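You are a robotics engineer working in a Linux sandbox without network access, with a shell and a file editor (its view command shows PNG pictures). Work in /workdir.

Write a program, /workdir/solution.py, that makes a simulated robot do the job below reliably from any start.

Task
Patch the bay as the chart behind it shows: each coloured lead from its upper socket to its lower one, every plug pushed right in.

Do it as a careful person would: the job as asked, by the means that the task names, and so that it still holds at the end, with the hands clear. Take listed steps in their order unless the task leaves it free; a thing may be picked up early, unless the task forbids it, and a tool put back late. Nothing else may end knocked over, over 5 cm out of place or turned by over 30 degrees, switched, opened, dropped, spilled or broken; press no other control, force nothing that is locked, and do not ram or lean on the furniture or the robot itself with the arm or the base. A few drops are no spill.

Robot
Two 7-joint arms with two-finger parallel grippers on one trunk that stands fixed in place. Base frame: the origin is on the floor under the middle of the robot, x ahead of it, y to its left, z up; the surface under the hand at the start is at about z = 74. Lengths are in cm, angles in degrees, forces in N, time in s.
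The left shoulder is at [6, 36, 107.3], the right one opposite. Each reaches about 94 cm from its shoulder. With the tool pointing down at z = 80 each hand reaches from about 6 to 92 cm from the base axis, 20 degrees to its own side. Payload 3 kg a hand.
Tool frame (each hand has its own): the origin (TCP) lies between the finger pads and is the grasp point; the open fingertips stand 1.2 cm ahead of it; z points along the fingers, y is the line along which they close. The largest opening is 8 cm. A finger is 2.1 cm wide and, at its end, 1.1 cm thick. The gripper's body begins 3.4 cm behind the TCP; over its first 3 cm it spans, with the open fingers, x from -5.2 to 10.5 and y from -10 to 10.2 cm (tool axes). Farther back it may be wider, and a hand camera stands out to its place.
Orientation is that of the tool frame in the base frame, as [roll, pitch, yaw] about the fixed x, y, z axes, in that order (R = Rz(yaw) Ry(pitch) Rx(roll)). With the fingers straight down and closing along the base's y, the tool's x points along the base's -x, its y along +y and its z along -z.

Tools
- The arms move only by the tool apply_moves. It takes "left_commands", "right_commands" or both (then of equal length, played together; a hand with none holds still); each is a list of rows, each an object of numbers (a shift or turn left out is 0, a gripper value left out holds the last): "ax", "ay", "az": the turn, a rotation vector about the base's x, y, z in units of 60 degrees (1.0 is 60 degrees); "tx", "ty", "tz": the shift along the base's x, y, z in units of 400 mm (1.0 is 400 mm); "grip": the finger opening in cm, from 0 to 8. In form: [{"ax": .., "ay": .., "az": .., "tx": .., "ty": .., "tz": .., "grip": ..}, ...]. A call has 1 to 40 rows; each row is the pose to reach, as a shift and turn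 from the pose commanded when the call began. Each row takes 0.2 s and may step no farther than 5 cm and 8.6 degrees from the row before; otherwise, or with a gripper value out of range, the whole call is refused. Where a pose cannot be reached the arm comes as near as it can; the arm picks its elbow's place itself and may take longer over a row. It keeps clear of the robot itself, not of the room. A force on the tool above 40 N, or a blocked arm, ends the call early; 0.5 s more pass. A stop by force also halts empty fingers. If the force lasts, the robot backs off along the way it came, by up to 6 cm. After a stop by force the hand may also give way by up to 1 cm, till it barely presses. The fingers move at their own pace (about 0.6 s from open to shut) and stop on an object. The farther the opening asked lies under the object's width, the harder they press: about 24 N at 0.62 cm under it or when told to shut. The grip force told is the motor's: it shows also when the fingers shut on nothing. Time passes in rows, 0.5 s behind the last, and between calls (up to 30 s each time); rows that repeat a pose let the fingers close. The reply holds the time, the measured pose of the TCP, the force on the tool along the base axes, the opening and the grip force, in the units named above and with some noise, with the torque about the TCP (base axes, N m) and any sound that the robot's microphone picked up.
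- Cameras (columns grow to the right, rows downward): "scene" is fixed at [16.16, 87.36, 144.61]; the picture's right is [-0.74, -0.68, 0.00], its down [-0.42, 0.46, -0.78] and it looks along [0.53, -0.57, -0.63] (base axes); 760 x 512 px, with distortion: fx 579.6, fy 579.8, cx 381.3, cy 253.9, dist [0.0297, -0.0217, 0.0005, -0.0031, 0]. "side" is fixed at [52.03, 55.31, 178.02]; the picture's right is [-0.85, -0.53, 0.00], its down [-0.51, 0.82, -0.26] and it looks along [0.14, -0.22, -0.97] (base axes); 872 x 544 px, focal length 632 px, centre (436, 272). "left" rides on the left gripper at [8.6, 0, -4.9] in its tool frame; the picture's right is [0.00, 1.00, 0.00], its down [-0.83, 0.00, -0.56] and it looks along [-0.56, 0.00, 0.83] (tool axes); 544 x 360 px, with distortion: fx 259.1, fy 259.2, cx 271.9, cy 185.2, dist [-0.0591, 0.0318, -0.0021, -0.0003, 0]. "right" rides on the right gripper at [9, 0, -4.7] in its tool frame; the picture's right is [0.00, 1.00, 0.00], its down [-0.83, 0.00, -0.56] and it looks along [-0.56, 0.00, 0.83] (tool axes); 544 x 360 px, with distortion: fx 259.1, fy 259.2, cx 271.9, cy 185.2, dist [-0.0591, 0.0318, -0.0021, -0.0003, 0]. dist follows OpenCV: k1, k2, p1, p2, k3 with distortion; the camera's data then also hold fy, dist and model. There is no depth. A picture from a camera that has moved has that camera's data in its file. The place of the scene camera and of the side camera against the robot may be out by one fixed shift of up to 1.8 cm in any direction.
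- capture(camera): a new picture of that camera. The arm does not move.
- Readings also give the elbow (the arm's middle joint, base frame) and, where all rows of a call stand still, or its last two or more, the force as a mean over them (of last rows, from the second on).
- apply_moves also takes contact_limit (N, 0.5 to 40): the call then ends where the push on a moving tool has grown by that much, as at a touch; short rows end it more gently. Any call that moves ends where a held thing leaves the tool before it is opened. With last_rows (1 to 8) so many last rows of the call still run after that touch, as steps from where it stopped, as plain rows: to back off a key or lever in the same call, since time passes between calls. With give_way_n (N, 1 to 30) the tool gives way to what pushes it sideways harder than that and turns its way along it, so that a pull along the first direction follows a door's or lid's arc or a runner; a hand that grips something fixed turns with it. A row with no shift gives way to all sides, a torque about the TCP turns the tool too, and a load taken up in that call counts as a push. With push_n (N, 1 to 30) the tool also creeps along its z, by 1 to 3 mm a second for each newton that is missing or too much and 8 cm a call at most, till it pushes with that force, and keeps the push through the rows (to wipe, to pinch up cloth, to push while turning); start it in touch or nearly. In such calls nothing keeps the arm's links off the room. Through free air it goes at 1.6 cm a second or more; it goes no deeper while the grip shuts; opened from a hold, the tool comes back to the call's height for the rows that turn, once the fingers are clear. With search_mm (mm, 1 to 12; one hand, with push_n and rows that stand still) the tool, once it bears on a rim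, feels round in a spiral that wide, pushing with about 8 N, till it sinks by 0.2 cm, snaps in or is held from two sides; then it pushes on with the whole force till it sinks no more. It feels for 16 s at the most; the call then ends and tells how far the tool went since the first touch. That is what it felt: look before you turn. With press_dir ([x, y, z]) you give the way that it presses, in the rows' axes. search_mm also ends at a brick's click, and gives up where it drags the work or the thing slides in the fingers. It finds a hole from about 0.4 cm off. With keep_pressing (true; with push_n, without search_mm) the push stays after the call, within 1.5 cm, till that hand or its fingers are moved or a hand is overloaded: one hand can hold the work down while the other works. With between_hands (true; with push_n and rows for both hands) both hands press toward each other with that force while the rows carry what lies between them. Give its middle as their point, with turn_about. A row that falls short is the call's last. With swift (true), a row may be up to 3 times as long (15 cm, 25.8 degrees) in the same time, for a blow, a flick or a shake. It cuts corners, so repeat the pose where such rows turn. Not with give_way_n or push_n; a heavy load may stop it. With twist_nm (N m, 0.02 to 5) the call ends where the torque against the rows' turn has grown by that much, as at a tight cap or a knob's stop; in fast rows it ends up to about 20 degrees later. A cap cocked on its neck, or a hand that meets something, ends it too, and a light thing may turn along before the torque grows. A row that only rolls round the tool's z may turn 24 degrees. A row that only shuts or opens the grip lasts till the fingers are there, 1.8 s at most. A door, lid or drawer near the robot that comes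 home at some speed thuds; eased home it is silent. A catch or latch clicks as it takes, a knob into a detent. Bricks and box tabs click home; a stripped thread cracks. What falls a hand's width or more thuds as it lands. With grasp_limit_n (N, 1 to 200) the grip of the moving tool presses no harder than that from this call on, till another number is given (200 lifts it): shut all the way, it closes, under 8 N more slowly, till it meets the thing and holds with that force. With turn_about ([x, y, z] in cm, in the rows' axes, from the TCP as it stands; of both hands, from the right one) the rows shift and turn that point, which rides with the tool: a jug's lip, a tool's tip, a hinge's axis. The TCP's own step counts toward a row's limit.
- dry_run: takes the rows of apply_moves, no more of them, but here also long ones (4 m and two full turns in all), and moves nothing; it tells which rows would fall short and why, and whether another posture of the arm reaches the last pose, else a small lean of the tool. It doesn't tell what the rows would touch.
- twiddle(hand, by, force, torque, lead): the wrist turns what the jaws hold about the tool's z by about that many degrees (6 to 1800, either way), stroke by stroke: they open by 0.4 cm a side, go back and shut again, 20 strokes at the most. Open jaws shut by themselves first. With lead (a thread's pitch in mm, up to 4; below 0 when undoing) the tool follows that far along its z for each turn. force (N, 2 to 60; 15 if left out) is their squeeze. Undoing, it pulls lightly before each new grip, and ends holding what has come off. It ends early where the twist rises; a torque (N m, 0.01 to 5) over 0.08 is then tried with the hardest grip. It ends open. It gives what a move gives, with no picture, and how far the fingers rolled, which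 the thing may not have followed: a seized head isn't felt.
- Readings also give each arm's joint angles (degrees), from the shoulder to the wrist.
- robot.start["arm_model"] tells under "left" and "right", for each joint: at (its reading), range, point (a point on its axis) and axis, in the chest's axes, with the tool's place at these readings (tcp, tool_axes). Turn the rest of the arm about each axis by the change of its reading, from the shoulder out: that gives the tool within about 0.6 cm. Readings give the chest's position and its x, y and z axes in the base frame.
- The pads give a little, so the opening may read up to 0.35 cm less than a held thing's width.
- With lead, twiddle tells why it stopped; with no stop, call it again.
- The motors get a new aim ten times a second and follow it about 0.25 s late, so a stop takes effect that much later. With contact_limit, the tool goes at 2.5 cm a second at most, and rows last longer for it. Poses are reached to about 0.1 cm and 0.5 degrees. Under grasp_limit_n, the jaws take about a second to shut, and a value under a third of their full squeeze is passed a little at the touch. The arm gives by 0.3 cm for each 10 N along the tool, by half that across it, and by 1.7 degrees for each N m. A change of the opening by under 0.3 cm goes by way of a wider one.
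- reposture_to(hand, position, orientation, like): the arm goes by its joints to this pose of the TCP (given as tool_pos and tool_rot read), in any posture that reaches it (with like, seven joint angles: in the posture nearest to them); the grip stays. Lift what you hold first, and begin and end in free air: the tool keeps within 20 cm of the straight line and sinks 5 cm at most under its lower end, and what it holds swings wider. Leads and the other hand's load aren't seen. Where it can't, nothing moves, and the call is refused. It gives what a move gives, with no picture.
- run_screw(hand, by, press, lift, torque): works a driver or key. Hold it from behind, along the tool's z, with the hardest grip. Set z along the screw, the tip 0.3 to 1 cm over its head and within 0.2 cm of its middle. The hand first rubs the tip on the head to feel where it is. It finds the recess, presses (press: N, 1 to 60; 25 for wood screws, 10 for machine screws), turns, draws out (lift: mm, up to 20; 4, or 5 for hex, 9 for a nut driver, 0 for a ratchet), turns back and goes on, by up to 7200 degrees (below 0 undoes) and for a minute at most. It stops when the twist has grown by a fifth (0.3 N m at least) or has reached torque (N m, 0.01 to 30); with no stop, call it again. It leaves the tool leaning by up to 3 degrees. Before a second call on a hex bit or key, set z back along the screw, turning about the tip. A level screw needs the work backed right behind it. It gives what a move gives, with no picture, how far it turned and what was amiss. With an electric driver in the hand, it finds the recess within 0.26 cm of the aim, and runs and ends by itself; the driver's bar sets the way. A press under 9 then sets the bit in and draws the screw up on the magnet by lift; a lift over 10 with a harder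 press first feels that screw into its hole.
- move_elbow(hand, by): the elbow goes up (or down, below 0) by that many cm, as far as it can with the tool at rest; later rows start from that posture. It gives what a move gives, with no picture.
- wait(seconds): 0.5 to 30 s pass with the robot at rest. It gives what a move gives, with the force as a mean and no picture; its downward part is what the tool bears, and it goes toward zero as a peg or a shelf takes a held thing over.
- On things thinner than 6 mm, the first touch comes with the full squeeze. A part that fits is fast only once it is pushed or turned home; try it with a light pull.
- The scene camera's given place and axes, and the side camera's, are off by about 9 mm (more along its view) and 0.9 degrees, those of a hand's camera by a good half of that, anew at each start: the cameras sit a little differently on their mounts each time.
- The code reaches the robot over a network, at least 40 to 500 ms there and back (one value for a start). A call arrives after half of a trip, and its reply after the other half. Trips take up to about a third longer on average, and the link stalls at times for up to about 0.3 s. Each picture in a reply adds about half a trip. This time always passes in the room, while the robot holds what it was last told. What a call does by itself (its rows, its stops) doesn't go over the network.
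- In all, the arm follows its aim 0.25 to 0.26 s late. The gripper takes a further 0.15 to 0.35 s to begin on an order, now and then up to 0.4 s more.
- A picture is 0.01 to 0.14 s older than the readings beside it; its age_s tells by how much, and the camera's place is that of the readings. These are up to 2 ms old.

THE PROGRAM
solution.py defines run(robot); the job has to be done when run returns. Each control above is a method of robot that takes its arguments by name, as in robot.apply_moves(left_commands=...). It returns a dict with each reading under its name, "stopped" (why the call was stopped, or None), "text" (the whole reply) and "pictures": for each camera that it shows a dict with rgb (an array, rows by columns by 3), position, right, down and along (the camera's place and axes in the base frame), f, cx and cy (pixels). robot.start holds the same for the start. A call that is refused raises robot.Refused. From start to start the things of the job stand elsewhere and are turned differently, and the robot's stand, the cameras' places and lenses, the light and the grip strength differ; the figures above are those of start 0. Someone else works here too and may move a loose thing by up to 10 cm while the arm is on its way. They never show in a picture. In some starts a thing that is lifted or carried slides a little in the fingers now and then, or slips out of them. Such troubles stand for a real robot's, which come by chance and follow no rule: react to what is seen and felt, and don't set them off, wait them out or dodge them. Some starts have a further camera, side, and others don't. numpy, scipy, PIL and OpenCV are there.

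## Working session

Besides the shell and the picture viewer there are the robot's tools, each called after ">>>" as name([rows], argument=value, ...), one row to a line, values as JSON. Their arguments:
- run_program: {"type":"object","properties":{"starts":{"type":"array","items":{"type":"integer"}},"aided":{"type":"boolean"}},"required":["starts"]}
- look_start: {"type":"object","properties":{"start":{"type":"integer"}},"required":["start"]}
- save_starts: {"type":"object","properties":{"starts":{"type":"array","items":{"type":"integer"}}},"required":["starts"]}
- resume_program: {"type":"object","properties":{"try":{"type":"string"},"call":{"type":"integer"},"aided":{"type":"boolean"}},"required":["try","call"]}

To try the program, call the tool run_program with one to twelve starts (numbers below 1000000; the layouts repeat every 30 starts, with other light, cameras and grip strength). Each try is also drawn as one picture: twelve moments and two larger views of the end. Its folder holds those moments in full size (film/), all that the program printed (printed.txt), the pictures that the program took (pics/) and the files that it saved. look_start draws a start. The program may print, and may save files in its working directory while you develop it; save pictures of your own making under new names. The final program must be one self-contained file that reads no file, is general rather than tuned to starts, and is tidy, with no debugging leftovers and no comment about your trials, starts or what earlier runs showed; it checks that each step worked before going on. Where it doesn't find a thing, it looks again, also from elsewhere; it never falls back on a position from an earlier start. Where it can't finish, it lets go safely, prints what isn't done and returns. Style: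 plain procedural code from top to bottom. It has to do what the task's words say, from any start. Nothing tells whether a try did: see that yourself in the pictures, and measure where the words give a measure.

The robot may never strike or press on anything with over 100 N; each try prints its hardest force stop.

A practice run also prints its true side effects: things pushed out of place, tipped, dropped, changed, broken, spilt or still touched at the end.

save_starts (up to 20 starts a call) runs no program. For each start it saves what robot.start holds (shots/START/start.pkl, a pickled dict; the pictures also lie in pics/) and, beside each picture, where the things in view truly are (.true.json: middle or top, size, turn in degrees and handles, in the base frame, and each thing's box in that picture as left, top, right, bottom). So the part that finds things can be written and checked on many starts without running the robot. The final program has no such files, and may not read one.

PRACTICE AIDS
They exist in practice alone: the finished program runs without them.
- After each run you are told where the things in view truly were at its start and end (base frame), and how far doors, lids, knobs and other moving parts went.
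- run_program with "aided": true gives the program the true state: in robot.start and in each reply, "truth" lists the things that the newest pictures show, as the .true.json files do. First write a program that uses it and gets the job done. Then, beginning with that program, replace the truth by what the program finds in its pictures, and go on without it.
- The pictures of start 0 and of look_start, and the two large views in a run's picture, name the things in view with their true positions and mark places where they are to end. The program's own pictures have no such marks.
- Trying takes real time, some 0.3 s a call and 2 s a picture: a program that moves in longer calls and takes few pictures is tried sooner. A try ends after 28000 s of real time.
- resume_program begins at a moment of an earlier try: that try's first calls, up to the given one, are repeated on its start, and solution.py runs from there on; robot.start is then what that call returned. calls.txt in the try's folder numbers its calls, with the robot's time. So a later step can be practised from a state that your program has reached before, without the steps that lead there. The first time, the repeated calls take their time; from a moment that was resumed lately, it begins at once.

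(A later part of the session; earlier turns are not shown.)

```bash
cd /workdir; sed -n 330,700p tmp/src.py
```

```text
def read_chart(job):
    """Lead n is the one for upper column n; job.lower holds its lower socket."""
    for eye, tilt in (((-17, 0, 23), 48), ((-21, 0, 27), 42), ((-14, 3, 22), 52), ((-19, -5, 25), 46)):
        chart = chart_in(placed(look(job, eye, 0, tilt), job.bay, job.mount))
        if chart:
            job.lower, colours = chart[0].tolist(), chart[1]
            palest = colours[np.argmin(colours.max(1) / colours.min(1))]
            if palest.max() < 1.3 * palest.min():
                colours = colours / palest * palest.mean()
            job.palette = cv2.cvtColor(colours[None], cv2.COLOR_RGB2HSV)[0]
            return True
    return False


def bay_top(view, margin, cell, yaw):
    """The lettering along the front of the bay's top, as seen from above in axes turned by yaw."""
    x, y = np.mgrid[-2 - margin:3 + margin:cell, -10.5 - margin:10.5 + margin:cell]
    places = np.dstack([x, y, 0 * x + BAY_HEIGHT]) @ about_z(yaw).as_matrix().T
    return sample(view['rgb'].min(2).astype(np.float32), project(view, places))


def follow_bay(job, picture):
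    """The bay stands loose on the table; find how far it has slid since it was first looked over."""
    job.first_view = job.first_view or placed(picture, job.bay, job.mount)
    bay = job.bay
    for margin, cell, turn in ((10.5, 0.15, 1.5), (0.6, 0.04, 0.15)):
        view, template = placed(picture, bay, job.mount), bay_top(job.first_view, 0, cell, 0)
        yaws = turn * np.arange(-8, 9)
        scores = np.array([cv2.matchTemplate(bay_top(view, margin, cell, yaw), template, cv2.TM_CCOEFF_NORMED)
                           for yaw in yaws])
        k, i, j = np.unravel_index(scores.argmax(), scores.shape)
        bay = bay + np.r_[about_z(bay[3] + yaws[k]).apply([i * cell - margin, j * cell - margin, 0]), yaws[k]]
    slid = np.linalg.norm((bay - job.bay) * (1, 1, 1, np.radians(BAY_HALF_WIDTH)))
    LOG('   bay', bay - job.bay, round(float(scores.max()), 2))  #DBG
    if scores.max() > 0.7 and slid > 0.13:
        job.bay = bay
        take_reading(job, job.reply)


def beside_bay(points):
    return np.maximum(-points[..., 0], abs(points[..., 1]) - BAY_HALF_WIDTH)


def map_places():
    cells = np.stack(np.indices(MAP_SHAPE), -1)
    return np.dstack([MAP_CORNER + CELL * cells, np.zeros(MAP_SHAPE)])


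def map_room(job):
    """Find the table by its tint. All that stands behind its front edge is to be kept clear of."""
    places = map_places()
    x, y = places[..., 0], places[..., 1]
    lit = np.zeros(places.shape, np.float32)
    for view in job.views:
        pixels = project(view, places)
        colour = sample(cv2.medianBlur(view['rgb'], 21), pixels) * in_sight(view, pixels)[..., None]
        lit = np.where(colour.sum(2, keepdims=True) > lit.sum(2, keepdims=True), colour, lit)
    tint = np.log(lit + 5) - np.log(lit + 5).mean(2, keepdims=True)
    apron = (x > -20) & (x < 0) & (abs(y) < BAY_HALF_WIDTH + 3)
    alike = (np.linalg.norm(tint - np.median(tint[apron], 0), axis=2) < 0.06) & lit.any(2)
    parts = ndimage.label(cv2.morphologyEx((alike | apron).astype(np.uint8), cv2.MORPH_OPEN, disc(2 / CELL)))[0]
    table = (parts == np.median(parts[apron])).astype(np.uint8)
    table = ndimage.binary_fill_holes(cv2.morphologyEx(table, cv2.MORPH_CLOSE, disc(7 / CELL)))
    job.front = np.percentile(x[table], 1)
    walls = ~table & (x > job.front + 4) & ((beside_bay(places) > 3) | (x > 9))
    job.table, job.mapped_from = table, job.bay
    job.blocked = cv2.dilate(walls.astype(np.uint8), disc(4 / CELL)).astype(bool)


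def to_map(job, points):
    """The points in the frame that the bay had when the room was mapped."""
    in_room = points @ about_z(-job.bay[3]).as_matrix() + job.bay[:3]
    return (in_room - job.mapped_from[:3]) @ about_z(job.mapped_from[3]).as_matrix()


def on_map(job, grid, points):
    cells = ((to_map(job, points)[..., :2] - MAP_CORNER) / CELL).round().astype(int)
    cells = np.clip(cells, 0, np.array(MAP_SHAPE) - 1)
    return grid[cells[..., 0], cells[..., 1]]


def front_edge(job, y):
    return job.front - to_map(job, np.array([0, y, 0]))[0]


# ---------------------------------------------------------------- the leads

def hue_and_saturation(rgb):
    """The colours with the local tint of the light taken out; overexposed pixels keep their own hue."""
    smooth = cv2.GaussianBlur(rgb.astype(np.float32), (0, 0), 0.7)
    log = np.log(smooth + 6)
    tint = log - log.mean(2, keepdims=True)
    grey = np.exp(-((tint - np.median(tint, (0, 1))) ** 2).sum(2) / 0.03) + 1e-6
    local = cv2.GaussianBlur(tint * grey[..., None], (0, 0), 10) / cv2.GaussianBlur(grey, (0, 0), 10)[..., None]
    balanced = np.exp(log - np.clip(local, -0.25, 0.25)).astype(np.float32)
    hue, saturation, _ = cv2.split(cv2.cvtColor(balanced, cv2.COLOR_RGB2HSV))
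    own_hue, own_saturation, value = cv2.split(cv2.cvtColor(smooth, cv2.COLOR_RGB2HSV))
    return (np.where(value > 246, own_hue, hue),
            np.where(value > 246, np.minimum(1.6 * np.minimum(saturation, own_saturation), 1), saturation))


def lead_masks(view, palette, distance):
    """For each lead, how much each pixel looks like it. A white lead is told by its brightness."""
    hue, saturation = hue_and_saturation(view['rgb'])
    plain = palette[:, 1] < 0.18
    off = np.array([abs(wrap(hue - h)) + 40 * np.maximum(saturation - s - 0.15, 0) for h, s, _ in palette])
    off[plain] = 360
    per_cm = view['f'] / distance
    bright = cv2.GaussianBlur(view['rgb'].max(2), (0, 0), 0.7)
    ground = cv2.morphologyEx(bright, cv2.MORPH_CLOSE, disc(0.7 * per_cm))
    ground = cv2.morphologyEx(ground, cv2.MORPH_OPEN, disc(2.5 * per_cm)) + 2.0
    excess = (bright - ground) / np.maximum(np.minimum(255 - ground, 0.9 * ground), 15)
    white = np.clip((excess - 0.15) / 0.55, 0, 1) * np.clip((0.24 - saturation) / 0.08, 0, 1)
    masks = []
    for lead, (_, full, _) in enumerate(palette):
        mine = (off.argmin(0) == lead) & (off[lead] < 28)
        masks.append(white if plain[lead] else np.clip((saturation - 0.1) / (0.75 * full - 0.1), 0, 1) * mine)
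    return [mask.astype(np.float32) for mask in masks]


def plug_score(view, mask, plugs, edge):
    """For each plug pose, how much more the mask holds just inside its outline than just outside."""
    middle, axis = plugs[:, :3], direction(plugs[:, 3], plugs[:, 4])
    to_eye = view['position'] - middle
    ahead = (to_eye * axis).sum(1, keepdims=True)
    aside = np.linalg.norm(to_eye - ahead * axis, axis=1, keepdims=True) + 1e-6
    facing = (to_eye - ahead * axis) / aside
    frame = np.stack([axis, facing, np.cross(axis, facing)], 1)

    def mask_at(along, radius, angle):
        local = np.stack([along, radius * np.cos(angle), radius * np.sin(angle)], -1)
        return sample(mask, project(view, middle[:, None] + local @ frame))

    spread = np.tile(np.linspace(-0.8, 0.8, 6), (len(plugs), 1))
    ones = np.ones_like(spread)
    flank = np.arccos(np.minimum(RADIUS / aside, 1)) * ones
    rims = [np.where(end * ahead > BARREL / 2, np.pi + spread * (np.pi - flank), spread * flank) for end in (1, -1)]
    along, angle = np.hstack([spread, spread, ones, -ones]), np.hstack([flank, -flank] + rims)
    barrel = (mask_at(along * (BARREL / 2 - edge), RADIUS - edge, angle)
              - mask_at(along * (BARREL / 2 + edge), RADIUS + edge, angle))
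    along, angle = 0.75 * spread - BARREL / 2 - 1.3, np.pi / 2 * ones
    tail = mask_at(along, 0, angle) - (mask_at(along, 0.6, angle) + mask_at(along, 0.6, -angle)) / 2
    return 0.8 * barrel.mean(1) + 0.2 * tail.mean(1)


def fit_plug(maps, guess, spread):
    """The plug pose near the guess that fits the masks best, lying flat if in doubt, and its score."""
    plug, spread = np.array(guess, float), np.array(spread, float)
    for stage in range(12):
        tries = plug + spread * rng.normal(size=(400 if stage < 2 else 150, 5))
        score = np.mean([plug_score(view, mask, tries, max(0.3 - 0.04 * stage, 0.14)) for view, mask in maps], 0)
        best = tries[np.argsort(0.05 * abs(tries[:, 2] - RADIUS) + 0.002 * abs(tries[:, 4]) - score)[:12]]
        plug, spread = best.mean(0), 0.3 * spread + 0.9 * best.std(0)
    return plug, np.mean([plug_score(view, mask, plug[None], 0.2)[0] for view, mask in maps])


def nearest_maps(job, lead, point):
    maps = [(view, mask) for view, mask in job.maps[lead] if in_sight(view, project(view, point), 12)]
    return sorted(maps, key=lambda pair: np.linalg.norm(pair[0]['position'] - point))[:3]


def trace_lead(job, lead):
    """Points (x, y, z, radius) along the middle of a lead, where the views agree on it."""
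    soft = [cv2.GaussianBlur(mask, (0, 0), 1.8) for _, mask in job.maps[lead]]
    heights = np.arange(0.15, 11, 0.12)
    points = [np.zeros((0, 4))]
    for number, (view, mask) in enumerate(job.maps[lead]):
        thick = cv2.distanceTransform((mask > 0.5).astype(np.uint8), cv2.DIST_L2, 3)
        i, j = np.nonzero((soft[number] > 0.42) & (thick > 1) & (thick == ndimage.maximum_filter(thick, 3)))
        pixels = np.c_[j, i][in_sight(view, np.c_[j, i])][:20000]
        if not len(pixels):
            continue
        j, i = pixels.T
        sight = rays(view, pixels)
        depths = (heights - view['position'][2]) / sight[:, 2:]
        places = view['position'] + depths[..., None] * sight[:, None]
        total, count = 0, 0
        for other, image in zip(job.views[:number] + job.views[number + 1:], soft[:number] + soft[number + 1:]):
            pixels = project(other, places)
            seen = in_sight(other, pixels)
            total, count = total + seen * sample(image, pixels), count + seen
        agreement = np.minimum(total / np.maximum(count, 1) / soft[number][i, j, None], 1.1)
        best = np.arange(len(i)), (agreement - 0.02 * heights - 0.2 / np.maximum(count, 1)).argmax(1)
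        found = np.c_[places[best], (thick[i, j] - 1) * depths[best] / view['f']]
        alone = np.c_[places[:, 0], found[:, 3]][count[:, 0] == 0]
        points += [found[(agreement[best] > 0.7) & (count[:, 0] > 0)], alone]
    points = np.vstack(points)
    points = points[on_map(job, job.table, points[:, :3]) & (beside_bay(points) > 1.8)]
    points = points[np.unique((points[:, :3] / 0.4).round(), axis=0, return_index=True)[1]]
    pieces = connected_components(cdist(points[:, :3], points[:, :3]) < 1.6)[1]
    return points[(np.bincount(pieces)[pieces] >= 10) | (points[:, 3] > 0.45)]


def loose_plugs(job, lead):
    """The poses of a lead's plugs that are in no socket, as far as they show."""
    missing = sum(socket not in job.plugged for socket in sockets_of(job, lead))
    taken = [SOCKETS[socket] - (2, 0, 0) for socket in sockets_of(job, lead) if socket in job.plugged]
    points = job.traces[lead][job.traces[lead][:, 3] > 0.3, :3]
    guesses, plugs = [], []
    for point in points[np.unique((points[:, :2] / 0.8).round(), axis=0, return_index=True)[1]] if missing else []:
        maps = nearest_maps(job, lead, point)
        fan = np.array([np.r_[point[:2], max(point[2], RADIUS), yaw, 0] for yaw in range(0, 180, 15)])
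        scores = sum((plug_score(view, mask, fan, 0.4) for view, mask in maps), np.zeros(len(fan))) / max(len(maps), 1)
        guesses.append((scores.max(), fan[scores.argmax()], maps))
    for likeness, guess, maps in sorted(guesses, key=lambda guess: -guess[0])[:12]:
        if likeness < 0.2 or len(plugs) == missing or any(np.linalg.norm(guess[:3] - other) < 1.4 for other in taken):
            continue
        plug, score = max((fit_plug(maps, guess + (0, 0, 0, flip, 0), (0.35, 0.35, 0.35, 12, 8)) for flip in (0, 180)),
                          key=lambda fit: fit[1])
        LOG('   plug', lead, plug, round(float(likeness), 2), round(float(score), 2))  #DBG
        if score > 0.55 and all(np.linalg.norm(plug[:3] - other) > 1.1 for other in taken):
            plugs.append(np.r_[plug[:3], wrap(plug[3]), plug[4]])
        taken.append(plug[:3])
    return plugs


def standing_out(job, socket):
    """How far the plug in a socket is seen to stand out."""
    outs = np.arange(0, PIN, 0.1)
    plugs = np.array([np.r_[SOCKETS[socket] - (BARREL / 2 + out, 0, 0), 0, 0] for out in outs])
    maps = nearest_maps(job, lead_of(job, socket), plugs[0, :3])
    scores = sum((plug_score(view, mask, plugs, 0.2) for view, mask in maps), 0 * outs) / max(len(maps), 1)
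    if outs[scores.argmax()] > 0.15 or scores.max() < 0.5: LOG('   out', socket, round(outs[scores.argmax()], 1), round(scores.max(), 2), round(scores[0], 2))  #DBG
    return outs[scores.argmax()] if scores.max() > max(0.4, scores[0] + 0.15) else 0


def survey(job):
    """Look over the whole table: where the leads lie, and whether the plugs are still in."""
    withdraw(job)
    stations = STATIONS if job.pose[1] > 0 else STATIONS[::-1]
    wander = rng.uniform(-1, 1, 3) * (2, 3, 1.5) * (job.misses > 0)
    pictures = [look(job, eye + wander * (eye[1] != 0), 0, tilt) for eye, tilt in stations]
    follow_bay(job, pictures[len(pictures) // 2])
    job.views = [placed(picture, job.bay, job.mount) for picture in pictures]
    if job.table is None:
        map_room(job)
    masks = [lead_masks(view, job.palette, 33) for view in job.views]
    job.maps = [list(zip(job.views, of_lead)) for of_lead in zip(*masks)]
    job.traces = [trace_lead(job, lead) for lead in range(COLUMNS)]
    empty = {socket for view in job.views[1:-1] for socket in open_sockets(view, 0.4)}
    LOG('survey', job.reply['clock'], 'unseen', sorted(set(range(16)) - empty - set(job.plugged)), 'emptied', empty & set(job.plugged), [len(t) for t in job.traces])  #DBG
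    job.plugged = {socket: home and standing_out(job, socket) < 0.35
                   for socket, home in job.plugged.items() if socket not in empty}
    job.plugs = [loose_plugs(job, lead) for lead in range(COLUMNS)]


# ---------------------------------------------------------------- planning

def sockets_of(job, lead):
    return job.lower[lead], COLUMNS + lead


def lead_of(job, socket):
    return socket - COLUMNS if socket >= COLUMNS else job.lower.index(socket)


def anchor_of(job, lead):
    """The socket that holds one end of the lead, or None."""
    return next((socket for socket in sockets_of(job, lead) if socket in job.plugged), None)


@functools.cache
def hand_outline():
    """Points on the gripper's body, the camera, the wrist and the fingers, in the tool frame."""
    body = [(side * min(x, 5.2 if abs(y) < 9 else 4), y, -back) for side in (-1, 1)
            for y in np.linspace(-10.2, 10.2, 17)
            for x, back in ((0, 3.4), (2.5, 3.4), (3.5, 3.7), (4.4, 4.4), (5.2, 5.5), (5.2, 10))]
    camera = [(x, y, -back) for y in (-2, 0, 2) for x, back in ((7, 5), (8.9, 4.4), (10.5, 5.6), (10.5, 10))]
    wrist = [7 * direction(angle) - back * UP for angle in range(0, 360, 30) for back in (14, 22, 30)]
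    fingers = [(x, side * y, z) for x in (-1, 1) for side in (-1, 1) for y, z in ((1, 1), (2.6, 1), (4, -1.5))]
    return np.array(body + camera + wrist + fingers, float)


def fits(job, pose):
    """Whether the arm reaches the pose with the hand clear of the room, the bay and the plugs in it."""
    turn = turn_of(pose)
    wrist = about_z(job.bay[3]).apply(pose[:3] - turn.apply(16 * UP)) + job.bay[:3]
    points = pose[:3] + turn.apply(hand_outline())
    ahead, left, _ = wrist - job.shoulder
    if not 25 < np.hypot(ahead, left) < 78 or not -185 < pose[3] + job.bay[3] - np.degrees(np.arctan2(left, ahead)) < 135:
        return False
    if points[:, 2].min() < 0 or beside_bay(points).min() < 0.6 or on_map(job, job.blocked, points).any():
        return False
    near = points[points[:, 0] > -BARREL - RELIEF - 0.5]
    return not any(((abs(near[:, 1] - y) < 1.4) & (near[:, 2] < z + 1)).any() for _, y, z in SOCKETS[list(job.plugged)])


def tip_depth(tilt):
    """How far the fingertips' lowest corner lies under the TCP."""
    return 1.2 * np.cos(np.radians(tilt)) + 1.05 * abs(np.sin(np.radians(tilt)))


def clutter(points, pose, opening):
    """How many of the traced points the fingers would meet on their way down to the pose."""
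    along, across, _ = ((points[:, :3] - pose[:3]) @ about_z(pose[3]).as_matrix()).T
    lowest = pose[2] - tip_depth(pose[4])
    top = points[:, 2] + np.where(points[:, 3] > 0.3, RADIUS, 0.1)
    radius = np.clip(points[:, 3], 0.15, RADIUS)
    lean = 1.2 * np.sin(np.radians(pose[4]))
    return int(((abs(along - lean / 2) < 1.1 + lean / 2 + radius) & (abs(across) < opening / 2 + 1.1 + radius)
                & (top > lowest)).sum())


def other_points(job, lead, middle, axis):
    """The traced points and the pins about a place, but for those of the lead on the line through it."""
    points = []
    for other, (trace, plugs) in enumerate(zip(job.traces, job.plugs)):
        pins = [np.r_[plug[:3] + out * direction(*plug[3:]), 0.3] for plug in plugs for out in np.arange(1.7, TIP, 0.5)]
        trace = np.vstack([trace] + pins)
        apart = np.linalg.norm(np.cross((trace[:, :3] - middle) * (1, 1, 0.4), axis), axis=1) > 0.9
        points.append(trace[(apart | (other != lead)) & (np.linalg.norm(trace[:, :2] - middle[:2], axis=1) < 7)])
    return np.vstack(points)


def history(job, pose):
    """The cost of trying again where a grasp was tried before."""
    return 2.5 * sum(np.linalg.norm((pose - old) * (1, 1, 1, 0.05, 0.05)) < 2 for old in job.tried)


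def pose_on(plug, tilt, skew, back, bite):
    """The hand pose that holds a plug back from its middle, with the tips so far under its axis."""
    rise = (tip_depth(tilt) - bite) * direction(plug[3], plug[4] + 90)
    return hand_pose(plug[:3] - back * direction(plug[3], plug[4]) + rise, plug[3] + skew, tilt + plug[4])


def plug_grasp(job, lead, plug, socket):
    """The best way to take a plug for a socket, or None.

    For the lower row the hand must lean well forward to keep its body off the bay.
    """
    lower = socket < COLUMNS
    tilts, back = ((26, 22), 1.1) if lower else ((8, 17, 26), 0.5)
    around = other_points(job, lead, plug[:3], direction(plug[3], plug[4]))
    options = []
    for tilt, skew, bite, opening in itertools.product(tilts, (0, -12, 12, -22, 22), (0.55, 0.3), (3, 2.3)):
        style = tilt, skew, back, bite
        pose = pose_on(plug, *style)
        if (bite > 0.5 or tilt < 20) and (opening > 2.5 or skew == 0) and fits(job, pose):
            cost = 0.02 * (abs(tilt - tilts[0]) + abs(skew)) + 0.3 * (bite < 0.5) + 0.2 * (opening < 2.5)
            cost += 0.7 * clutter(around, pose, opening) + history(job, pose) + 0.1 * max(abs(plug[4]) - 10, 0)
            options.append(SimpleNamespace(cost=cost, pose=pose, opening=opening, style=style, plug=plug))
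    return min(options, key=lambda option: option.cost, default=None)


def cable_grasp(job, lead):
    """The best way to take a lead by its cable near a loose plug, to move it into the open; or None."""
    points, anchor = job.traces[lead], anchor_of(job, lead)
    if not len(points):
        return None
    gaps = cdist(points[:, :3], points[:, :3])

    def lengths_from(place):
        off = np.linalg.norm(points[:, :3] - place, axis=1)
        return off.min() + dijkstra(np.maximum(gaps, 3 * gaps - 2.4), indices=off.argmin())

    if job.plugs[lead]:
        lengths = np.min([lengths_from(plug[:3]) for plug in job.plugs[lead]], 0)
    elif anchor is not None:
        lengths = LEAD - lengths_from(SOCKETS[anchor] - (BARREL / 2, 0, 0))
    else:
        lengths = lengths_from(points[lengths_from(points[0, :3]).argmax(), :3])
    options = []
    for n in np.nonzero((lengths > 2.8) & (lengths < 20) & (points[:, 3] < 0.3))[0][::2]:
        near = gaps[n] < 1.3
        middle = points[near, :3].mean(0)
        offsets = (points[near, :3] - middle) * (1, 1, 0)
        extent, axes = np.linalg.eigh(offsets.T @ offsets)
        if near.sum() < 5 or extent[1] > 0.12 * extent[2]:
            continue
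```

```bash
cd /workdir; sed -n 700,1100p tmp/src.py; cat tmp/build.py; cat tmp/pt.py
```

```text
            continue
        axis = axes[:, 2] * (1 if offsets @ axes[:, 2] @ lengths[near] < 0 else -1)
        heading = np.degrees(np.arctan2(axis[1], axis[0]))
        around = other_points(job, lead, middle, axis)
        for flip, tilt in itertools.product((0, 180), (0, 12, 24)):
            pose = hand_pose(np.r_[middle[:2], max(middle[2] - 0.8, 0.05) + tip_depth(tilt)], heading + flip, tilt)
            if fits(job, pose):
                cost = 3 + 0.15 * lengths[n] + 0.03 * tilt + 0.3 * (flip > 0)
                cost += 0.7 * clutter(around, pose, 2) + history(job, pose)
                plug = np.r_[middle + lengths[n] * axis, heading, 0]
                options.append(SimpleNamespace(cost=cost, pose=pose, opening=2, plug=plug, middle=middle))
    return min(options, key=lambda option: option.cost, default=None)


def crowding(job, leads, middle, yaw, ahead, behind, aside):
    """How much of these leads lies in a rectangle on the table; their plugs count most."""
    points = np.vstack([job.traces[lead] for lead in leads] + [[[99, 99, 0, 0]]])
    along, across, _ = about_z(-yaw).apply(points[:, :3] - middle).T
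    inside = (along < ahead) & (along > -behind) & (abs(across) < aside)
    return (inside * np.where(points[:, 3] > 0.3, 0.2, 0.02) * (1 + points[:, 2] / 2)).sum()


def parking(job, lead, plug, pose):
    """The hand pose that lays down, in the open, a plug which lies at plug while the hand is at pose."""
    anchor = anchor_of(job, lead)
    others = [other for other in range(COLUMNS) if other != lead]
    if anchor is None:
        spots = [(x, y, yaw) for x in (-14, -11, -8) for y in range(-44, 45, 2) for yaw in (-25, 0, 25)]
    else:
        spots = [(x, SOCKETS[anchor, 1] + side * y, side * yaw) for side in (-1, 1)
                 for x, y, yaw in ((-17, 14, 80), (-19, 14, 100), (-19, 11, 95), (-21, 12, 112))]
    options = []
    for x, y, yaw in spots:
        spot, turn = np.array([x, y, RADIUS, yaw, 0]), wrap(yaw - plug[3])
        position = spot[:3] + about_z(turn).apply(pose[:3] - plug[:3])
        goal = hand_pose(np.r_[position[:2], tip_depth(pose[4]) + 0.5], pose[3] + turn, pose[4])
        later = pose_on(spot, 26 if anchor is None else 8, 0, 1, 0.5)
        if fits(job, goal) and all(fits(job, shifted(later, (dx, dy, 0))) for dx in (0, 2) for dy in (-2.5, 2.5)):
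            cost = 0.06 * np.linalg.norm(spot[:2] - plug[:2]) + 0.01 * abs(goal[3] - pose[3]) + history(job, later)
            cost += crowding(job, others, spot[:3], yaw, 5, 4, 4)
            if anchor is not None:
                slack = LEAD - np.linalg.norm(plug[:2] - pose[:2]) - np.linalg.norm((goal[:3] - SOCKETS[anchor])[:2])
                cost += max(3 - slack, 0)
            if anchor is None:
                cost += 0.5 * crowding(job, others, spot[:3], yaw, 5, 14, 6) + 0.01 * abs(yaw)
            options.append((cost, goal))
    return min(options, key=lambda option: option[0], default=(0, None))[1]


def trailing_side(job, lead, plug, socket):
    """To which side (1 left, -1 right) the far plug is laid when this one goes in, and at what cost."""
    partners = [other for other in job.plugs[lead] if other is not plug]
    sides = [1 if (other - plug)[:3] @ direction(plug[3] + 90) > 0 else -1 for other in partners] or [1, -1]
    waiting = [other for other in range(COLUMNS) if other != lead and job.plugs[other]]
    options = []
    for side in sides:
        middle = np.array([-19, SOCKETS[socket, 1] + 12 * side, 0])
        cost = 0.4 * crowding(job, waiting, middle, 90 * side, 8, 8, 4)
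        options.append((min(cost, 1.5) + 0.3 * (side * (socket - lead) < 0), side))
    return min(options)


def next_socket(job, wanted):
    """The socket to fill next.

    The hand cannot work under a plug or just left of one, so an upper socket waits for the lower
    ones there. The leads are taken in the order that leaves few of them half done, lays few loops
    over those, and buries few of the plugs still to come.
    """
    waiting = frozenset(lead_of(job, socket) for socket in wanted if socket < COLUMNS)

    def finished(rest):
        unfilled = {job.lower[lead] for lead in rest}
        return {lead for lead in range(COLUMNS) if lead not in rest and not unfilled & {lead - 1, lead}}

    def awkward(lead):
        grasps = [plug_grasp(job, lead, plug, job.lower[lead]) for plug in job.plugs[lead]]
        return min([grasp.cost for grasp in grasps if grasp] + [3]) + 2 * job.failures[job.lower[lead]]

    def span(lead, done):
        return sorted(SOCKETS[[job.lower[lead], lead if lead in done else job.lower[lead]], 1])

    @functools.cache
    def plan(rest):
        options, done = [], finished(rest)
        spans = [span(lead, done) for lead in range(COLUMNS) if lead not in rest]
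        for lead in rest:
            under = [plug[0] > -16 and any(low - 2.5 < plug[1] < high + 2.5 for low, high in spans)
                     for plug in job.plugs[lead]]
            cost = sum(under) + 4 * (any(under) and all(under)) + 0.3 * trouble[lead] * len(rest) / len(waiting)
            cost += 0.5 * (job.lower[lead] - 1 in done)
            after = finished(rest - {lead})
            for half_done in set(range(COLUMNS)) - after - (rest - {lead}):
                y = SOCKETS[job.lower[half_done], 1]
                cost += 0.3 + sum(0.5 * (low < y < high) + 0.3 * (low <= y <= high)
                                  for low, high in (span(other, after) for other in after - done))
            options.append((cost + plan(rest - {lead})[0], lead))
        return min(options, default=(0, None))

    ready = [COLUMNS + lead_of(job, socket) for socket in reversed(job.plugged)
             if lead_of(job, socket) in finished(waiting) and COLUMNS + lead_of(job, socket) in wanted]
    if ready or not waiting:
        return min(ready or wanted, key=lambda socket: job.failures[socket] // 3)
    trouble = {lead: awkward(lead) for lead in waiting}
    return job.lower[plan(waiting)[1]]


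# ---------------------------------------------------------------- handling

def hover(job, pose, opening):
    """Bring the open fingers to 4 cm over a pose, slowly where the walls may be near."""
    inner = np.r_[min(pose[0], -7), np.clip(pose[1], -26, 26), 22, pose[3:]]
    over = np.r_[pose[:2], 16, pose[3:]]
    turned = np.r_[-18, np.clip(pose[1], -20, 20), 24, pose[3:]]
    if not move(job, turned if abs(pose[3]) > 40 else job.pose, inner, grip=opening):
        return False
    if np.linalg.norm(over[:2] - inner[:2]) > 0 and not feel(job, over, step=0.5):
        return False
    return move(job, over, shifted(pose, 4 * UP), step=2)


def take_plug(job, lead, grasp):
    """Look again from close by, and shut the fingers on the barrel; true if it is held."""
    maps = nearest_maps(job, lead, grasp.plug[:3])[:2]
    across = (grasp.plug[3] + 180) % 180 - 90
    eye = grasp.plug[:3] - 19 * direction(across, -56)
    if abs(across) < 50 and fits(job, camera_at(eye, across, 0)):
        view = placed(look(job, eye, across, 0), job.bay, job.mount)
        maps.append((view, lead_masks(view, job.palette, 19)[lead]))
    if not hover(job, grasp.pose, grasp.opening):
        return False
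    view = placed(capture(job), job.bay, job.mount)
    close = view, lead_masks(view, job.palette, 12)[lead]
    plug, _ = fit_plug([close] + maps, grasp.plug, (0.15, 0.15, 0.15, 3, 4))
    score = plug_score(*close, plug[None], 0.2)[0]
    LOG('  close', plug, plug - grasp.plug, round(score, 2))  #DBG
    if score < 0.3:
        return False
    if abs(plug[2] - RADIUS) < 0.15 and abs(plug[4]) < 3:
        plug[2], plug[4] = RADIUS, 0
    pose = pose_on(plug, *grasp.style)
    feel(job, shifted(pose, 1.5 * UP), pose, step=0.3, limit=5)
    if job.pose[2] > pose[2] + 0.2:
        set_grip(job, 1.8)
        feel(job, pose, step=0.2, limit=7)
    if job.pose[2] > pose[2] + grasp.style[3] - 0.1 or not 1.05 < set_grip(job, 0) < 1.5:
        return False
    job.hold = job.turn.inv().apply(plug[:3] - job.pose[:3]) * (1, 0, 1)
    job.lean = job.pose[4] - plug[4]
    capture(job)  #DBG
    return True


def holding(job):
    return 1.0 < job.reply['left_opening'] < 1.55


def with_plug_at(job, middle, yaw=0):
    """The hand pose that has the held plug level, with its barrel at this place."""
    pose = hand_pose(middle, yaw, job.lean)
    return shifted(pose, -turn_of(pose).apply(job.hold))


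def carry_lead(job, socket, side):
    """Lift a whole lead by its plug, and bring that in front of the socket.

    The far plug is set down first, well back from the bay and to one side, where the hand can
    take it later. The held plug then sinks along a curve that keeps the cable slack.
    """
    start = job.pose
    ready = SOCKETS[socket] - (TIP + 1.3, 0, 0)
    top = np.array([front_edge(job, ready[1] + 17 * side) + 10.5, ready[1] + 17 * side, 32])
    risen = np.r_[np.clip(start[0], top[0], top[0] + 4), np.clip(start[1], -30, 30), 37, start[3:]]
    curve = [np.r_[top[:2] + (ready[:2] - top[:2]) * np.sin(a),
                   ready[2] + (top[2] - ready[2]) * np.cos(a) * (1 - 0.5 * np.sin(2 * a))]
             for a in np.radians([0, 11, 22, 34, 45, 56])]
    if not (carry(job, shifted(start, 8 * UP), risen) and move(job, with_plug_at(job, top + 4 * UP), step=1.2)):
        return False
    for _ in range(SWING): job.robot.capture(camera='scene')  #DBG
    take_reading(job, job.robot.wait(seconds=3))
    for _ in range(SWING): job.robot.capture(camera='scene')  #DBG
    return (holding(job) and move(job, *[with_plug_at(job, place) for place in curve + [ready + 7 * UP]], step=1.2)
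            and feel(job, with_plug_at(job, ready), step=0.5))


def carry_plug(job, socket):
    """Bring the second plug of a lead over the other leads to the front of its socket."""
    start = job.pose
    ready = SOCKETS[socket] - (TIP + 1.3, 0, 0)
    over = with_plug_at(job, np.r_[ready[0] - 2.5, ready[1], 10.5])
    for lift in (4, 7, 10):
        risen = shifted(start, lift * UP)
        if all(fits(job, pose) for pose in np.linspace(risen, over, 8)):
            break
    return (carry(job, risen, over)
            and feel(job, with_plug_at(job, np.r_[ready[:2], 9]), with_plug_at(job, ready), step=0.5))


def start_pin(job, socket):
    """Put the pin into the socket as far as its spring; true if it is in.

    A pin that misses the hole feels for it, and one that jams askew is rocked while it is pushed.
    """
    at_face = with_plug_at(job, SOCKETS[socket] - (TIP, 0, 0))
    push = dict(push_n=8, press_dir=about_z(job.bay[3]).apply([1.0, 0, 0]).tolist())
    capture(job)  #DBG
    feel(job, shifted(at_face, (-0.5, 0, 0)), shifted(at_face, (1.7, 0, 0)), step=0.2, limit=5)
    LOG('  direct', job.pose - at_face)  #DBG
    if holding(job) and job.pose[0] - at_face[0] < 1.3:
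        play(job, [row(job)] * 3, search_mm=8, **push)
    LOG('  pin', job.pose - at_face)  #DBG
    way = 1 if job.pose[2] > at_face[2] else -1
    for tilt in (3, 3, 3, -9, -3, -3):
        if holding(job) and 0.35 < job.pose[0] - at_face[0] < 1.3:
            mouth = about_z(job.bay[3]).apply(SOCKETS[socket] + (0.4, 0, 0) - job.pose[:3])
            play(job, [row(job, turn=(0, -way * tilt * min(part, 1), 0)) for part in (0.5, 1, 1, 1)],
                 turn_about=mouth.tolist(), **push)
            LOG('  rock', job.pose - at_face)  #DBG
    capture(job)  #DBG
    return holding(job) and job.pose[0] - at_face[0] > 1.25 and np.linalg.norm(job.pose[1:3] - at_face[1:3]) < 1.6


def push_home(job, socket):
    """With the fingers astride the relief, push on the barrel's shoulder; true if the plug is home."""
    behind = np.r_[SOCKETS[socket] + (HOME - 2, 0, 0.65), 0, PUSH_TILT]
    for _ in range(3):
        feel(job, behind)
        if set_grip(job, 0.85) < 1.05:
            break
        set_grip(job, 2.2)
        behind[0] -= 0.8
    for force in (17, 24):
        feel(job, np.r_[HOME + 0.9, behind[1:]], step=0.2, limit=force)
        short, snapped = HOME - job.pose[0], 'snap' in job.reply['text']
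        home = job.reply['left_opening'] < 1.1 and -0.35 < short < (0.2 if snapped else 0.1 if force > 20 else -1)
        LOG('  home', socket, round(short, 2), snapped, home)  #DBG
        if home or job.reply['left_opening'] > 1.1:
            break
        move(job, shifted(job.pose, (-0.5, 0, 0)))
    if job.reply['left_opening'] > 1.1:
        set_grip(job, 2.2)
    move(job, np.r_[HOME - 1.5, job.pose[1:]], step=0.4, grip=2.2)
    return home


def push_again(job, socket):
    pose = np.r_[SOCKETS[socket] + (HOME - 2.5, 0, 0.65), 0, PUSH_TILT]
    if not hover(job, shifted(pose, (0, 0, 10 - pose[2])), 2.2):
        return False
    feel(job, pose)
    return job.pose[2] < pose[2] + 1 and push_home(job, socket)


def put_down(job, lead, plug):
    """Lay what the hand holds in the open and let go; plug is where its plug now is."""
    start = job.pose
    goal = parking(job, lead, plug, start)
    LOG('  park', plug, goal)  #DBG
    if goal is None:
        goal = np.r_[min(start[0], -14), start[1], tip_depth(start[4]) + 0.5, start[3:]]
    far = np.linalg.norm(goal[:2] - start[:2]) if anchor_of(job, lead) is None else 0
    height = max(start[2], np.clip(far, 10, 34))
    drawn = shifted(start, 3 * UP - 3 * direction(plug[3]))
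    if not carry(job, shifted(start, UP), drawn, np.r_[drawn[:2], height, start[3:]], np.r_[goal[:2], height, goal[3:]],
                 np.r_[goal[:2], 5, goal[3:]]):
        goal = np.r_[min(job.pose[0], -7), job.pose[1], goal[2], job.pose[3:]]
    feel(job, goal, limit=4)
    set_grip(job, 3)


def move_by_cable(job, lead, grasp):
    """Look again from close by, take the cable and lay its plug in the open."""
    if not hover(job, grasp.pose, grasp.opening):
        return
    view = placed(capture(job), job.bay, job.mount)
    shifts = np.linspace(-0.8, 0.8, 17)[:, None] * direction(grasp.plug[3] + 90)
    line = grasp.middle + np.linspace(-0.8, 0.8, 9)[:, None] * direction(grasp.plug[3])
    mask = cv2.GaussianBlur(lead_masks(view, job.palette, 12)[lead], (0, 0), 2)
    seen = sample(mask, project(view, shifts[:, None] + line)).mean(1)
    LOG('  close cable', round(float(seen.max()), 2), shifts[seen.argmax()])  #DBG
    if seen.max() > 0.5:
        pose = shifted(grasp.pose, shifts[seen.argmax()])
        feel(job, shifted(pose, 2 * UP), shifted(pose, -0.1 * UP), step=0.25, limit=3)
        if job.pose[2] < pose[2] + 0.5 and 0.12 < set_grip(job, 0) < 0.9:
            put_down(job, lead, grasp.plug)
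        set_grip(job, 2.5)


def fill(job, socket):
    """Make one attempt at putting the right plug into a socket; true if it is home."""
    lead = lead_of(job, socket)
    first = anchor_of(job, lead) is None
    grasps = [grasp for grasp in (plug_grasp(job, lead, plug, socket) for plug in job.plugs[lead]) if grasp]
    for grasp in grasps:
        grasp.extra, grasp.side = trailing_side(job, lead, grasp.plug, socket) if first else (0, 0)
        LOG('  option', vars(grasp))  #DBG
    grasp = min(grasps, key=lambda option: option.cost + option.extra, default=None)
    if grasp is None or grasp.cost > 3:
        by_cable = cable_grasp(job, lead)
        LOG('  cable', by_cable)  #DBG
        if by_cable and by_cable.cost < min(grasp.cost if grasp else np.inf, 9 + 3 * job.failures[socket]):
            job.tried.append(by_cable.pose)
            move_by_cable(job, lead, by_cable)
            return False
    if grasp is None:
        return False
    if not take_plug(job, lead, grasp):
        job.tried.append(grasp.pose)
        set_grip(job, grasp.opening)
        return False
    carried = carry_lead(job, socket, grasp.side) if first else carry_plug(job, socket)
    if not (carried and holding(job) and start_pin(job, socket)):
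        if holding(job):
            if job.pose[0] > -7:
                move(job, np.r_[-7, job.pose[1:]], step=0.7)
            put_down(job, lead, np.r_[job.pose[:3] + job.turn.apply(job.hold), job.pose[3], 0])
        set_grip(job, 3)
        return False
    set_grip(job, 2.2)
    job.plugged[socket] = push_home(job, socket)
    return job.plugged[socket]


def clear_right_arm(job):
    """Take the idle arm back to its own side, out of the left one's way."""
    way = job.shoulder * (1, -1, 1) + (29, -4, 110) - job.reply['right_tool_pos']
    count = int(np.linalg.norm(way) / 4) + 1
    rows = [row(job, way * (n + 1) / count) for n in range(count)]
    take_reading(job, job.robot.apply_moves(right_commands=rows))


def patch(job):
    """Fill socket after socket, looking the table over before each; returns what is not done."""
    while True:
        SAVE(job, 'job%03d' % int(job.reply['clock']))  #DBG
        survey(job)
        undone = [socket for socket in range(2 * COLUMNS) if not job.plugged.get(socket)]
        wanted = [socket for socket in undone if job.failures[socket] < 8]
        if not wanted or job.failures.sum() > 40:
            return undone
        if job.failures.sum() > MAXFAIL or job.reply['clock'] > MAXCLOCK: return undone  #DBG
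        half_in = [socket for socket in wanted if socket in job.plugged]
        socket = half_in[0] if half_in else next_socket(job, wanted)
        LOG('STEP', job.reply['clock'], 'socket', socket, 'lead', lead_of(job, socket), 'half', half_in)  #DBG
        if half_in:
            done = job.plugged[socket] = push_again(job, socket)
        else:
            done = fill(job, socket)
        LOG('RESULT', done)  #DBG
        job.misses = 0 if done else job.misses + 1
        job.failures[socket] += bool(half_in) or not done


def run(robot):
    shoulder = np.add(robot.start['arm_model']['left']['point'][1], robot.start['chest position']) * (1, 1, 0)
    job = SimpleNamespace(robot=robot, shoulder=shoulder, bay=np.zeros(4), mount=np.zeros(6), pose=np.zeros(5),
                          first_view=None, table=None, plugged={}, tried=[], misses=0,
                          failures=np.zeros(2 * COLUMNS, int))
    if STATE: vars(job).update(pickle.loads(STATE)); take_reading(job, robot.start); print(patch(job)); return  #DBG
    take_reading(job, robot.start)
    clear_right_arm(job)
    if not find_bay(job):
        print('Not done: the bay was not found, so nothing is patched.')
        return
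    if not read_chart(job):
        print('Not done: the chart could not be read, so nothing is patched.')
        return
    undone = patch(job)
    if undone: print('undone', undone); return  #DBG
    for socket in undone:
        print(f'Not done: the {"lower" if socket < COLUMNS else "upper"} socket {socket % COLUMNS + 1} '
              'from the left has no plug pushed right in.')
    if not undone:
        print('The bay is patched as the chart shows.')
STATE = None; SWING = 0; MAXFAIL = 7; MAXCLOCK = 1800  #DBG
import sys,pickle,zlib,base64
s=open('/workdir/tmp/src.py').read()
if sys.argv[1:]==['final']:
    s=''.join(l for l in s.splitlines(True) if '#DBG' not in l)
elif sys.argv[1:]:
    s+='import zlib,base64\nSTATE=zlib.decompress(base64.b64decode(%r))\n'%base64.b64encode(zlib.compress(open('/workdir/'+sys.argv[1],'rb').read()))
open('/workdir/solution.py','w').write(s)
s=open('/workdir/tmp/src.py').read()
def rep(a,b):
    global s
    assert s.count(a)==1,(s.count(a),a)
    s=s.replace(a,b)
def repdef(name,new):
    global s
    i=s.index('def '+name+'(');j=s.index('\n\n\n',i)
    s=s[:i]+new.strip('\n')+s[j:]
def done():
    open('/workdir/tmp/src.py','w').write(s)
```

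```bash
cd /workdir; ls runs | tail -15; nproc; free -g; cat tmp/sm.sh; cat tmp/lg.sh; for r in 019_start6 019_start15 019_start20 019_start21; do echo == $r; bash tmp/sm.sh $r | cut -c1-170; done
```

```text
015_start26
016_start19
018_start19
019_start1
019_start15
019_start19
019_start2
019_start20
019_start21
019_start26
019_start3
019_start4
019_start5
019_start6
019_start7
2
               total        used        free      shared  buff/cache   available
Mem:               3           0           3           0           0           3
Swap:              0           0           0
#!/bin/bash
# one line per step
python3 - "$@" <<'P'
import sys,re
for run in sys.argv[1:]:
    print('==',run);cur=''
    for l in open(f'/workdir/runs/{run}/log.txt'):
        l=re.sub(r' +',' ',l.strip()).replace('[ ','[').replace(' ]',']')
        if l.startswith('STEP'): p=l.split();cur=f'{p[1]} s{p[3]} l{p[5]}'+(' half' if p[-1]!='[]' else '')
        elif l.startswith('close cable'): cur+=' CC'+l.split()[2]
        elif l.startswith('close'): p=re.findall(r'-?\d+\.?\d*',l);cur+=f' at({float(p[0]):.0f},{float(p[1]):.0f},{float(p[2]):.1f},{float(p[3]):.0f},{float(p[4]):.0f}) {p[-1]}'
        elif l.startswith('cable'): cur+=' cable'+(' None' if 'None' in l else '')
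        elif l.startswith('park'): cur+=' park'
        elif l.startswith('pin'): p=re.findall(r'-?\d+\.?\d*',l);cur+=f' pin({p[0]},{p[1]},{p[2]})'
        elif l.startswith('rock'): p=re.findall(r'-?\d+\.?\d*',l);cur+=f' rock({p[0]},{p[4]})'
        elif l.startswith('home'): p=l.split();cur+=f' home {p[2]}'+('s' if p[3]=='True' else '')
        elif 'search_mm' in l: cur+=' SEARCH'
        elif l.startswith('short of'): cur+=' SHORT'
        elif 'stopped' in l and not ('cl17' in l or "limit': 17" in l or "limit': 24" in l): cur+=' STOP@'+l.split()[0]
        elif l.startswith('RESULT'): print(cur,'' if 'True' in l else '  <<<<<')
        if re.match(r'\d',l) and 'pop' in l: cur+=' POP'
P
#!/bin/bash
# lg.sh run t0 t1 : compact log between clock times
python3 - "$@" <<'P'
import sys,re
run,t0,t1=sys.argv[1],float(sys.argv[2]),float(sys.argv[3]);t=0
for l in open(f'/workdir/runs/{run}/log.txt'):
    m=re.match(r'(?:  |survey |STEP )(\d+\.\d)',l)
    if m:t=float(m.group(1))
    if t0<=t<=t1 and ' look ' not in l:
        l=re.sub(r"'press_dir': \[[^]]*\],?",'',l);l=re.sub(r'np.float64\(([-\d.]{1,5})\d*\)',r'\1',l)
        l=re.sub(r'(\.\d\d)\d+',r'\1',l).replace("'contact_limit': ",'cl').replace('array','').replace("'",'')
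        l=re.sub(r'stopped in row \d+ \(left hand\): the force on the tool changed.*','TOUCH',l)
        l=re.sub(r' +',' ',l)
        print(l.rstrip()[:200])
P
== 019_start6
== 019_start6
38.4 s4 l7 at(-8,11,0.7,-2,1) 0.97 STOP@98.2 pin(1.39,-0.06,0.1) home 0.09s 
122.0 s0 l1 at(-8,-24,0.7,0,0) 0.95 STOP@190.2 pin(1.37,-0.07,-0.04) home 0.06s 
215.9 s1 l3 at(-8,-11,0.7,-2,-0) 0.92 STOP@272.6 SEARCH pin(1.19,-0.01,-0.1) rock(1.56,-3.3) home 0.08s 
300.7 s9 l1 at(-18,30,0.7,96,-0) 0.93 STOP@346.1 SEARCH pin(2.6,-0.01,0.05) SHORT home -0.02 home -0.63   <<<<<
397.7 s9 l1 half home 0.08s 
438.6 s3 l2 at(-8,2,0.7,-2,-0) 0.96 STOP@496.4 SEARCH pin(1.95,-0.14,0.05) home 0.06s 
523.8 s2 l0 at(-7,19,0.7,-2,0) 0.96 STOP@581.5 pin(1.4,-0.07,0.02) home 1.06 home 0.06s 
608.4 s8 l0 at(-19,22,0.8,84,-0) 0.94 STOP@646.0 SEARCH pin(1.2,-0.04,0.16) rock(1.39,3.1) home 0.06s 
674.7 s10 l2 at(-21,16,0.8,109,-0) 0.93   <<<<<
721.9 s10 l2 cable at(-21,16,0.8,111,0) 0.93   <<<<<
769.6 s10 l2 cable CC0.91 STOP@792.6 park STOP@795.4 STOP@796.5   <<<<<
816.9 s11 l3 at(-20,-6,1.0,-118,-0) 0.89 STOP@854.1 SEARCH pin(2.41,-0.03,0.) home 0.07s 
897.3 s10 l2 at(-16,15,1.1,107,-7) 0.97 STOP@931.6 SEARCH pin(1.12,-0.06,0.16) rock(1.21,2.95) rock(1.49,5.85) home 0.08s 
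962.9 s7 l6 at(-8,-7,0.7,-0,-0) 0.71 pin(1.66,-0.05,0.07) home 1.0 home -0.29s 
1044.7 s5 l4 cable CC0.97 STOP@1061.9 park   <<<<<
1091.3 s5 l4 cable CC0.99 park   <<<<<
1140.4 s6 l5 at(-4,-27,0.7,11,-0) 0.97 STOP@1196.1 SEARCH pin(1.72,-0.16,0.02) home 0.09s 
1222.1 s15 l7 cable CC0.97 STOP@1239.5 park   <<<<<
== 019_start15
== 019_start15
34.2 s4 l7 at(-8,11,0.7,-2,1) 0.96 STOP@93.0 SEARCH pin(2.33,0.04,0.06) home 0.12s 
134.3 s0 l1 at(-6,-23,0.7,11,0) 0.91 pin(1.49,0.03,-0.06) home 0.07s 
222.0 s1 l3 at(-8,-11,0.7,-1,-0) 0.94 pin(1.59,0.04,-0.05) home 0.09s 
300.4 s9 l1 at(-18,30,0.7,97,0) 0.93 STOP@343.1 SEARCH pin(2.3,0.,0.03) home 0.03s 
385.9 s3 l2 at(-8,2,0.7,-1,0) 0.92 pin(1.57,-0.03,-0.01) home 0.11s 
464.7 s2 l0 at(-8,19,0.7,-1,0) 0.94 STOP@522.7 pin(1.33,0.02,0.05) home 0.06s 
546.3 s8 l0 at(-18,22,0.8,99,-0) 0.93 STOP@586.4 SEARCH pin(2.27,-0.03,0.05) home 0.08s 
620.6 s10 l2 at(-21,16,0.7,106,-0) 0.91   <<<<<
665.7 s10 l2 cable at(-21,16,0.8,110,-0) 0.95   <<<<<
710.4 s10 l2 cable CC0.94 park STOP@740.9   <<<<<
765.6 s11 l3 at(-19,-6,0.7,-104,-0) 0.8 STOP@802.6 pin(1.3,0.02,0.08) home 0.99 home 0.06s 
828.5 s10 l2 cable CC0.96 park STOP@851.6 STOP@855.9   <<<<<
876.2 s10 l2 cable CC0.97 park   <<<<<
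923.6 s10 l2 at(-22,2,0.7,158,3) 0.9 STOP@960.8 pin(1.5,0.07,-0.02) home 0.06s 
984.8 s7 l6 at(-9,-6,0.5,-10,-2) 0.54 STOP@1035.2 SEARCH pin(1.26,-0.09,0.09) rock(1.34,2.22) home 0.62 home -0.04 
1068.8 s6 l5 at(-12,-27,0.7,-33,-0) 0.97 STOP@1126.0 pin(1.37,0.,-0.06) home 1.03 home 0.08s 
1151.6 s5 l4 cable CC0.93 park   <<<<<
1213.1 s5 l4 at(-17,22,0.7,-31,-0) 0.95 pin(1.57,-0.03,-0.06) home 1.11 home 0.08s 
1295.0 s12 l4 at(-19,9,0.7,97,-0) 0.93 pin(1.57,0.,-0.03) home 0.07s 
1355.2 s13 l5 at(-18,-25,0.7,-96,0) 0.84 STOP@1393.8 pin(1.3,0.07,-0.04) home 1.06 home 0.09s 
1419.4 s7 l6 cable CC0.93 park   <<<<<
1467.1 s7 l6 cable CC0.9 park   <<<<<
== 019_start20
== 019_start20
36.7 s4 l7 at(-8,11,0.7,8,1) 0.9 STOP@94.9 SEARCH pin(2.24,0.06,0.09) home 0.06s 
136.0 s0 l1 at(-6,-24,0.6,-2,-0) 0.95 pin(1.72,-0.03,-0.05) home 1.01 home 0.01s 
229.6 s1 l3 at(-8,-11,0.6,-1,-0) 0.94 STOP@286.1 pin(1.42,-0.02,-0.03) home 0.0s 
308.5 s9 l1 at(-19,30,0.7,100,0) 0.93 STOP@351.1 SEARCH pin(1.96,0.04,0.01) home -0.01s 
378.7 s3 l2 at(-8,2,0.7,-1,0) 0.89 STOP@435.7 SEARCH pin(2.19,-0.11,-0.05) home 0.03s 
478.4 s2 l0 at(-8,19,0.7,-2,0) 0.94 STOP@536.9 SEARCH pin(2.17,0.03,0.18) home -0.0s 
578.7 s8 l0 at(-19,22,0.7,91,-0) 0.94 STOP@617.1 SEARCH pin(1.2,0.03,0.14) rock(1.47,2.9) home -0.01s 
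644.8 s10 l2 cable at(-20,15,0.8,107,-0) 0.93 STOP@667.4   <<<<<
692.6 s10 l2 cable CC0.94 STOP@714.5 park STOP@721.6   <<<<<
746.4 s10 l2 cable CC0.97 STOP@766.3 park STOP@772.6   <<<<<
795.0 s11 l3 at(-17,-9,0.7,-98,-0) 0.83 STOP@831.8 pin(1.42,-0.01,-0.01) home 0.0s 
854.8 s10 l2 cable at(-17,11,1.8,132,-8) 0.93 STOP@889.8 SEARCH pin(2.58,-0.04,-0.07) home 0.03s 
931.7 s7 l6 at(-8,-7,0.6,-1,-5) 0.63 STOP@983.9 SEARCH pin(0.67,0.53,0.09) rock(0.73,2.46) rock(0.81,5.66) rock(0.89,8.56) rock(0.81,-0.54) rock(0.78,-3.74) rock(0.75,-6.
1036.5 s5 l4 at(-5,34,0.7,4,0) 0.93 STOP@1096.6 pin(1.51,-0.02,-0.03) home 1.04 home 0.0s 
1122.9 s12 l4 cable CC0.93 park STOP@1150.5 STOP@1154.9   <<<<<
1175.7 s12 l4 cable CC0.9 park STOP@1197.7   <<<<<
1218.7 s12 l4 cable CC0.89 park STOP@1242.0   <<<<<
1264.9 s12 l4 cable CC0.89 park STOP@1287.3   <<<<<
== 019_start21
== 019_start21
44.8 s4 l7 at(-7,15,0.3,-2,0) 0.76 STOP@113.6 SEARCH pin(2.08,0.03,-0.24) home -0.03s 
149.1 s3 l2 at(-8,2,0.7,1,2) 0.88 STOP@211.8 SEARCH pin(1.75,0.02,0.09) home 0.88 home -0.02s 
249.8 s2 l0 at(-8,19,0.7,-2,0) 0.88 STOP@313.2 SEARCH pin(2.26,-0.02,-0.08) home -0.02s 
362.6 s1 l3 at(-8,-11,0.7,5,-9) 0.94 STOP@420.8 SEARCH pin(0.72,0.24,-0.73) rock(0.71,-3.26) rock(0.65,-6.16) rock(0.65,-9.36) rock(0.78,-0.26) rock(0.87,2.94) rock(0.99,
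510.3 s1 l3 at(-13,38,0.9,-9,7) 0.93 STOP@583.8   <<<<<
602.6 s7 l6 at(-7,-7,0.7,-1,-5) 0.6 STOP@667.0 SEARCH pin(1.2,0.09,-0.3) rock(1.48,-3.8) home 0.0s 
705.4 s5 l4 at(-4,30,0.7,22,0) 0.91 STOP@774.4 pin(1.36,0.09,0.02) home -0.03s 
804.3 s12 l4 cable CC0.94 park STOP@838.3   <<<<<
868.7 s12 l4 at(-22,6,0.7,116,-0) 0.93 STOP@912.0 SEARCH pin(2.68,0.15,-0.08) home 0.0s 
960.8 s6 l5 at(-13,-34,0.7,-31,0) 0.96 STOP@1033.2 pin(1.39,0.07,-0.04) home -0.0s 
1061.9 s13 l5 at(-21,4,0.9,97,-5) 0.96 STOP@1101.8 SEARCH pin(1.71,0.07,-0.07) home -0.02s 
1140.2 s14 l6 at(-22,-27,0.8,-116,0) 0.6 STOP@1190.6 pin(1.52,0.08,-0.01) home -0.01s 
1219.2 s15 l7 at(-17,-16,0.8,-99,-0) 0.93 STOP@1260.6 pin(1.4,0.1,-0.02) home 0.95 home -0.08s 
1293.7 s1 l3 at(-5,9,0.7,-3,-1) 0.95 STOP@1313.3 STOP@1361.3 pin(1.35,0.07,-0.02) home -0.02s 
1390.1 s11 l3 at(-19,-5,0.7,-100,-0) 0.76 STOP@1429.8 pin(1.52,0.08,-0.02) home 0.83 home -0.05s 
1464.0 s10 l2 at(-20,15,0.7,106,-0) 0.95 pin(1.59,0.11,-0.07) home -0.05s 
1535.4 s0 l1 cable CC0.97 park   <<<<<
1587.9 s0 l1 cable CC0.97 park   <<<<<
1640.6 s0 l1 cable CC0.97 STOP@1659.6 park   <<<<<
1695.3 s0 l1 at(-7,-21,0.7,-0,0) 0.96 STOP@1757.3 SEARCH pin(1.85,0.19,0.03) home -0.04s 
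1789.6 s9 l1 at(-18,1,1.0,-97,-6) 0.72 STOP@1827.6 SEARCH pin(2.08,0.05,0.23) home -0.05s 
```

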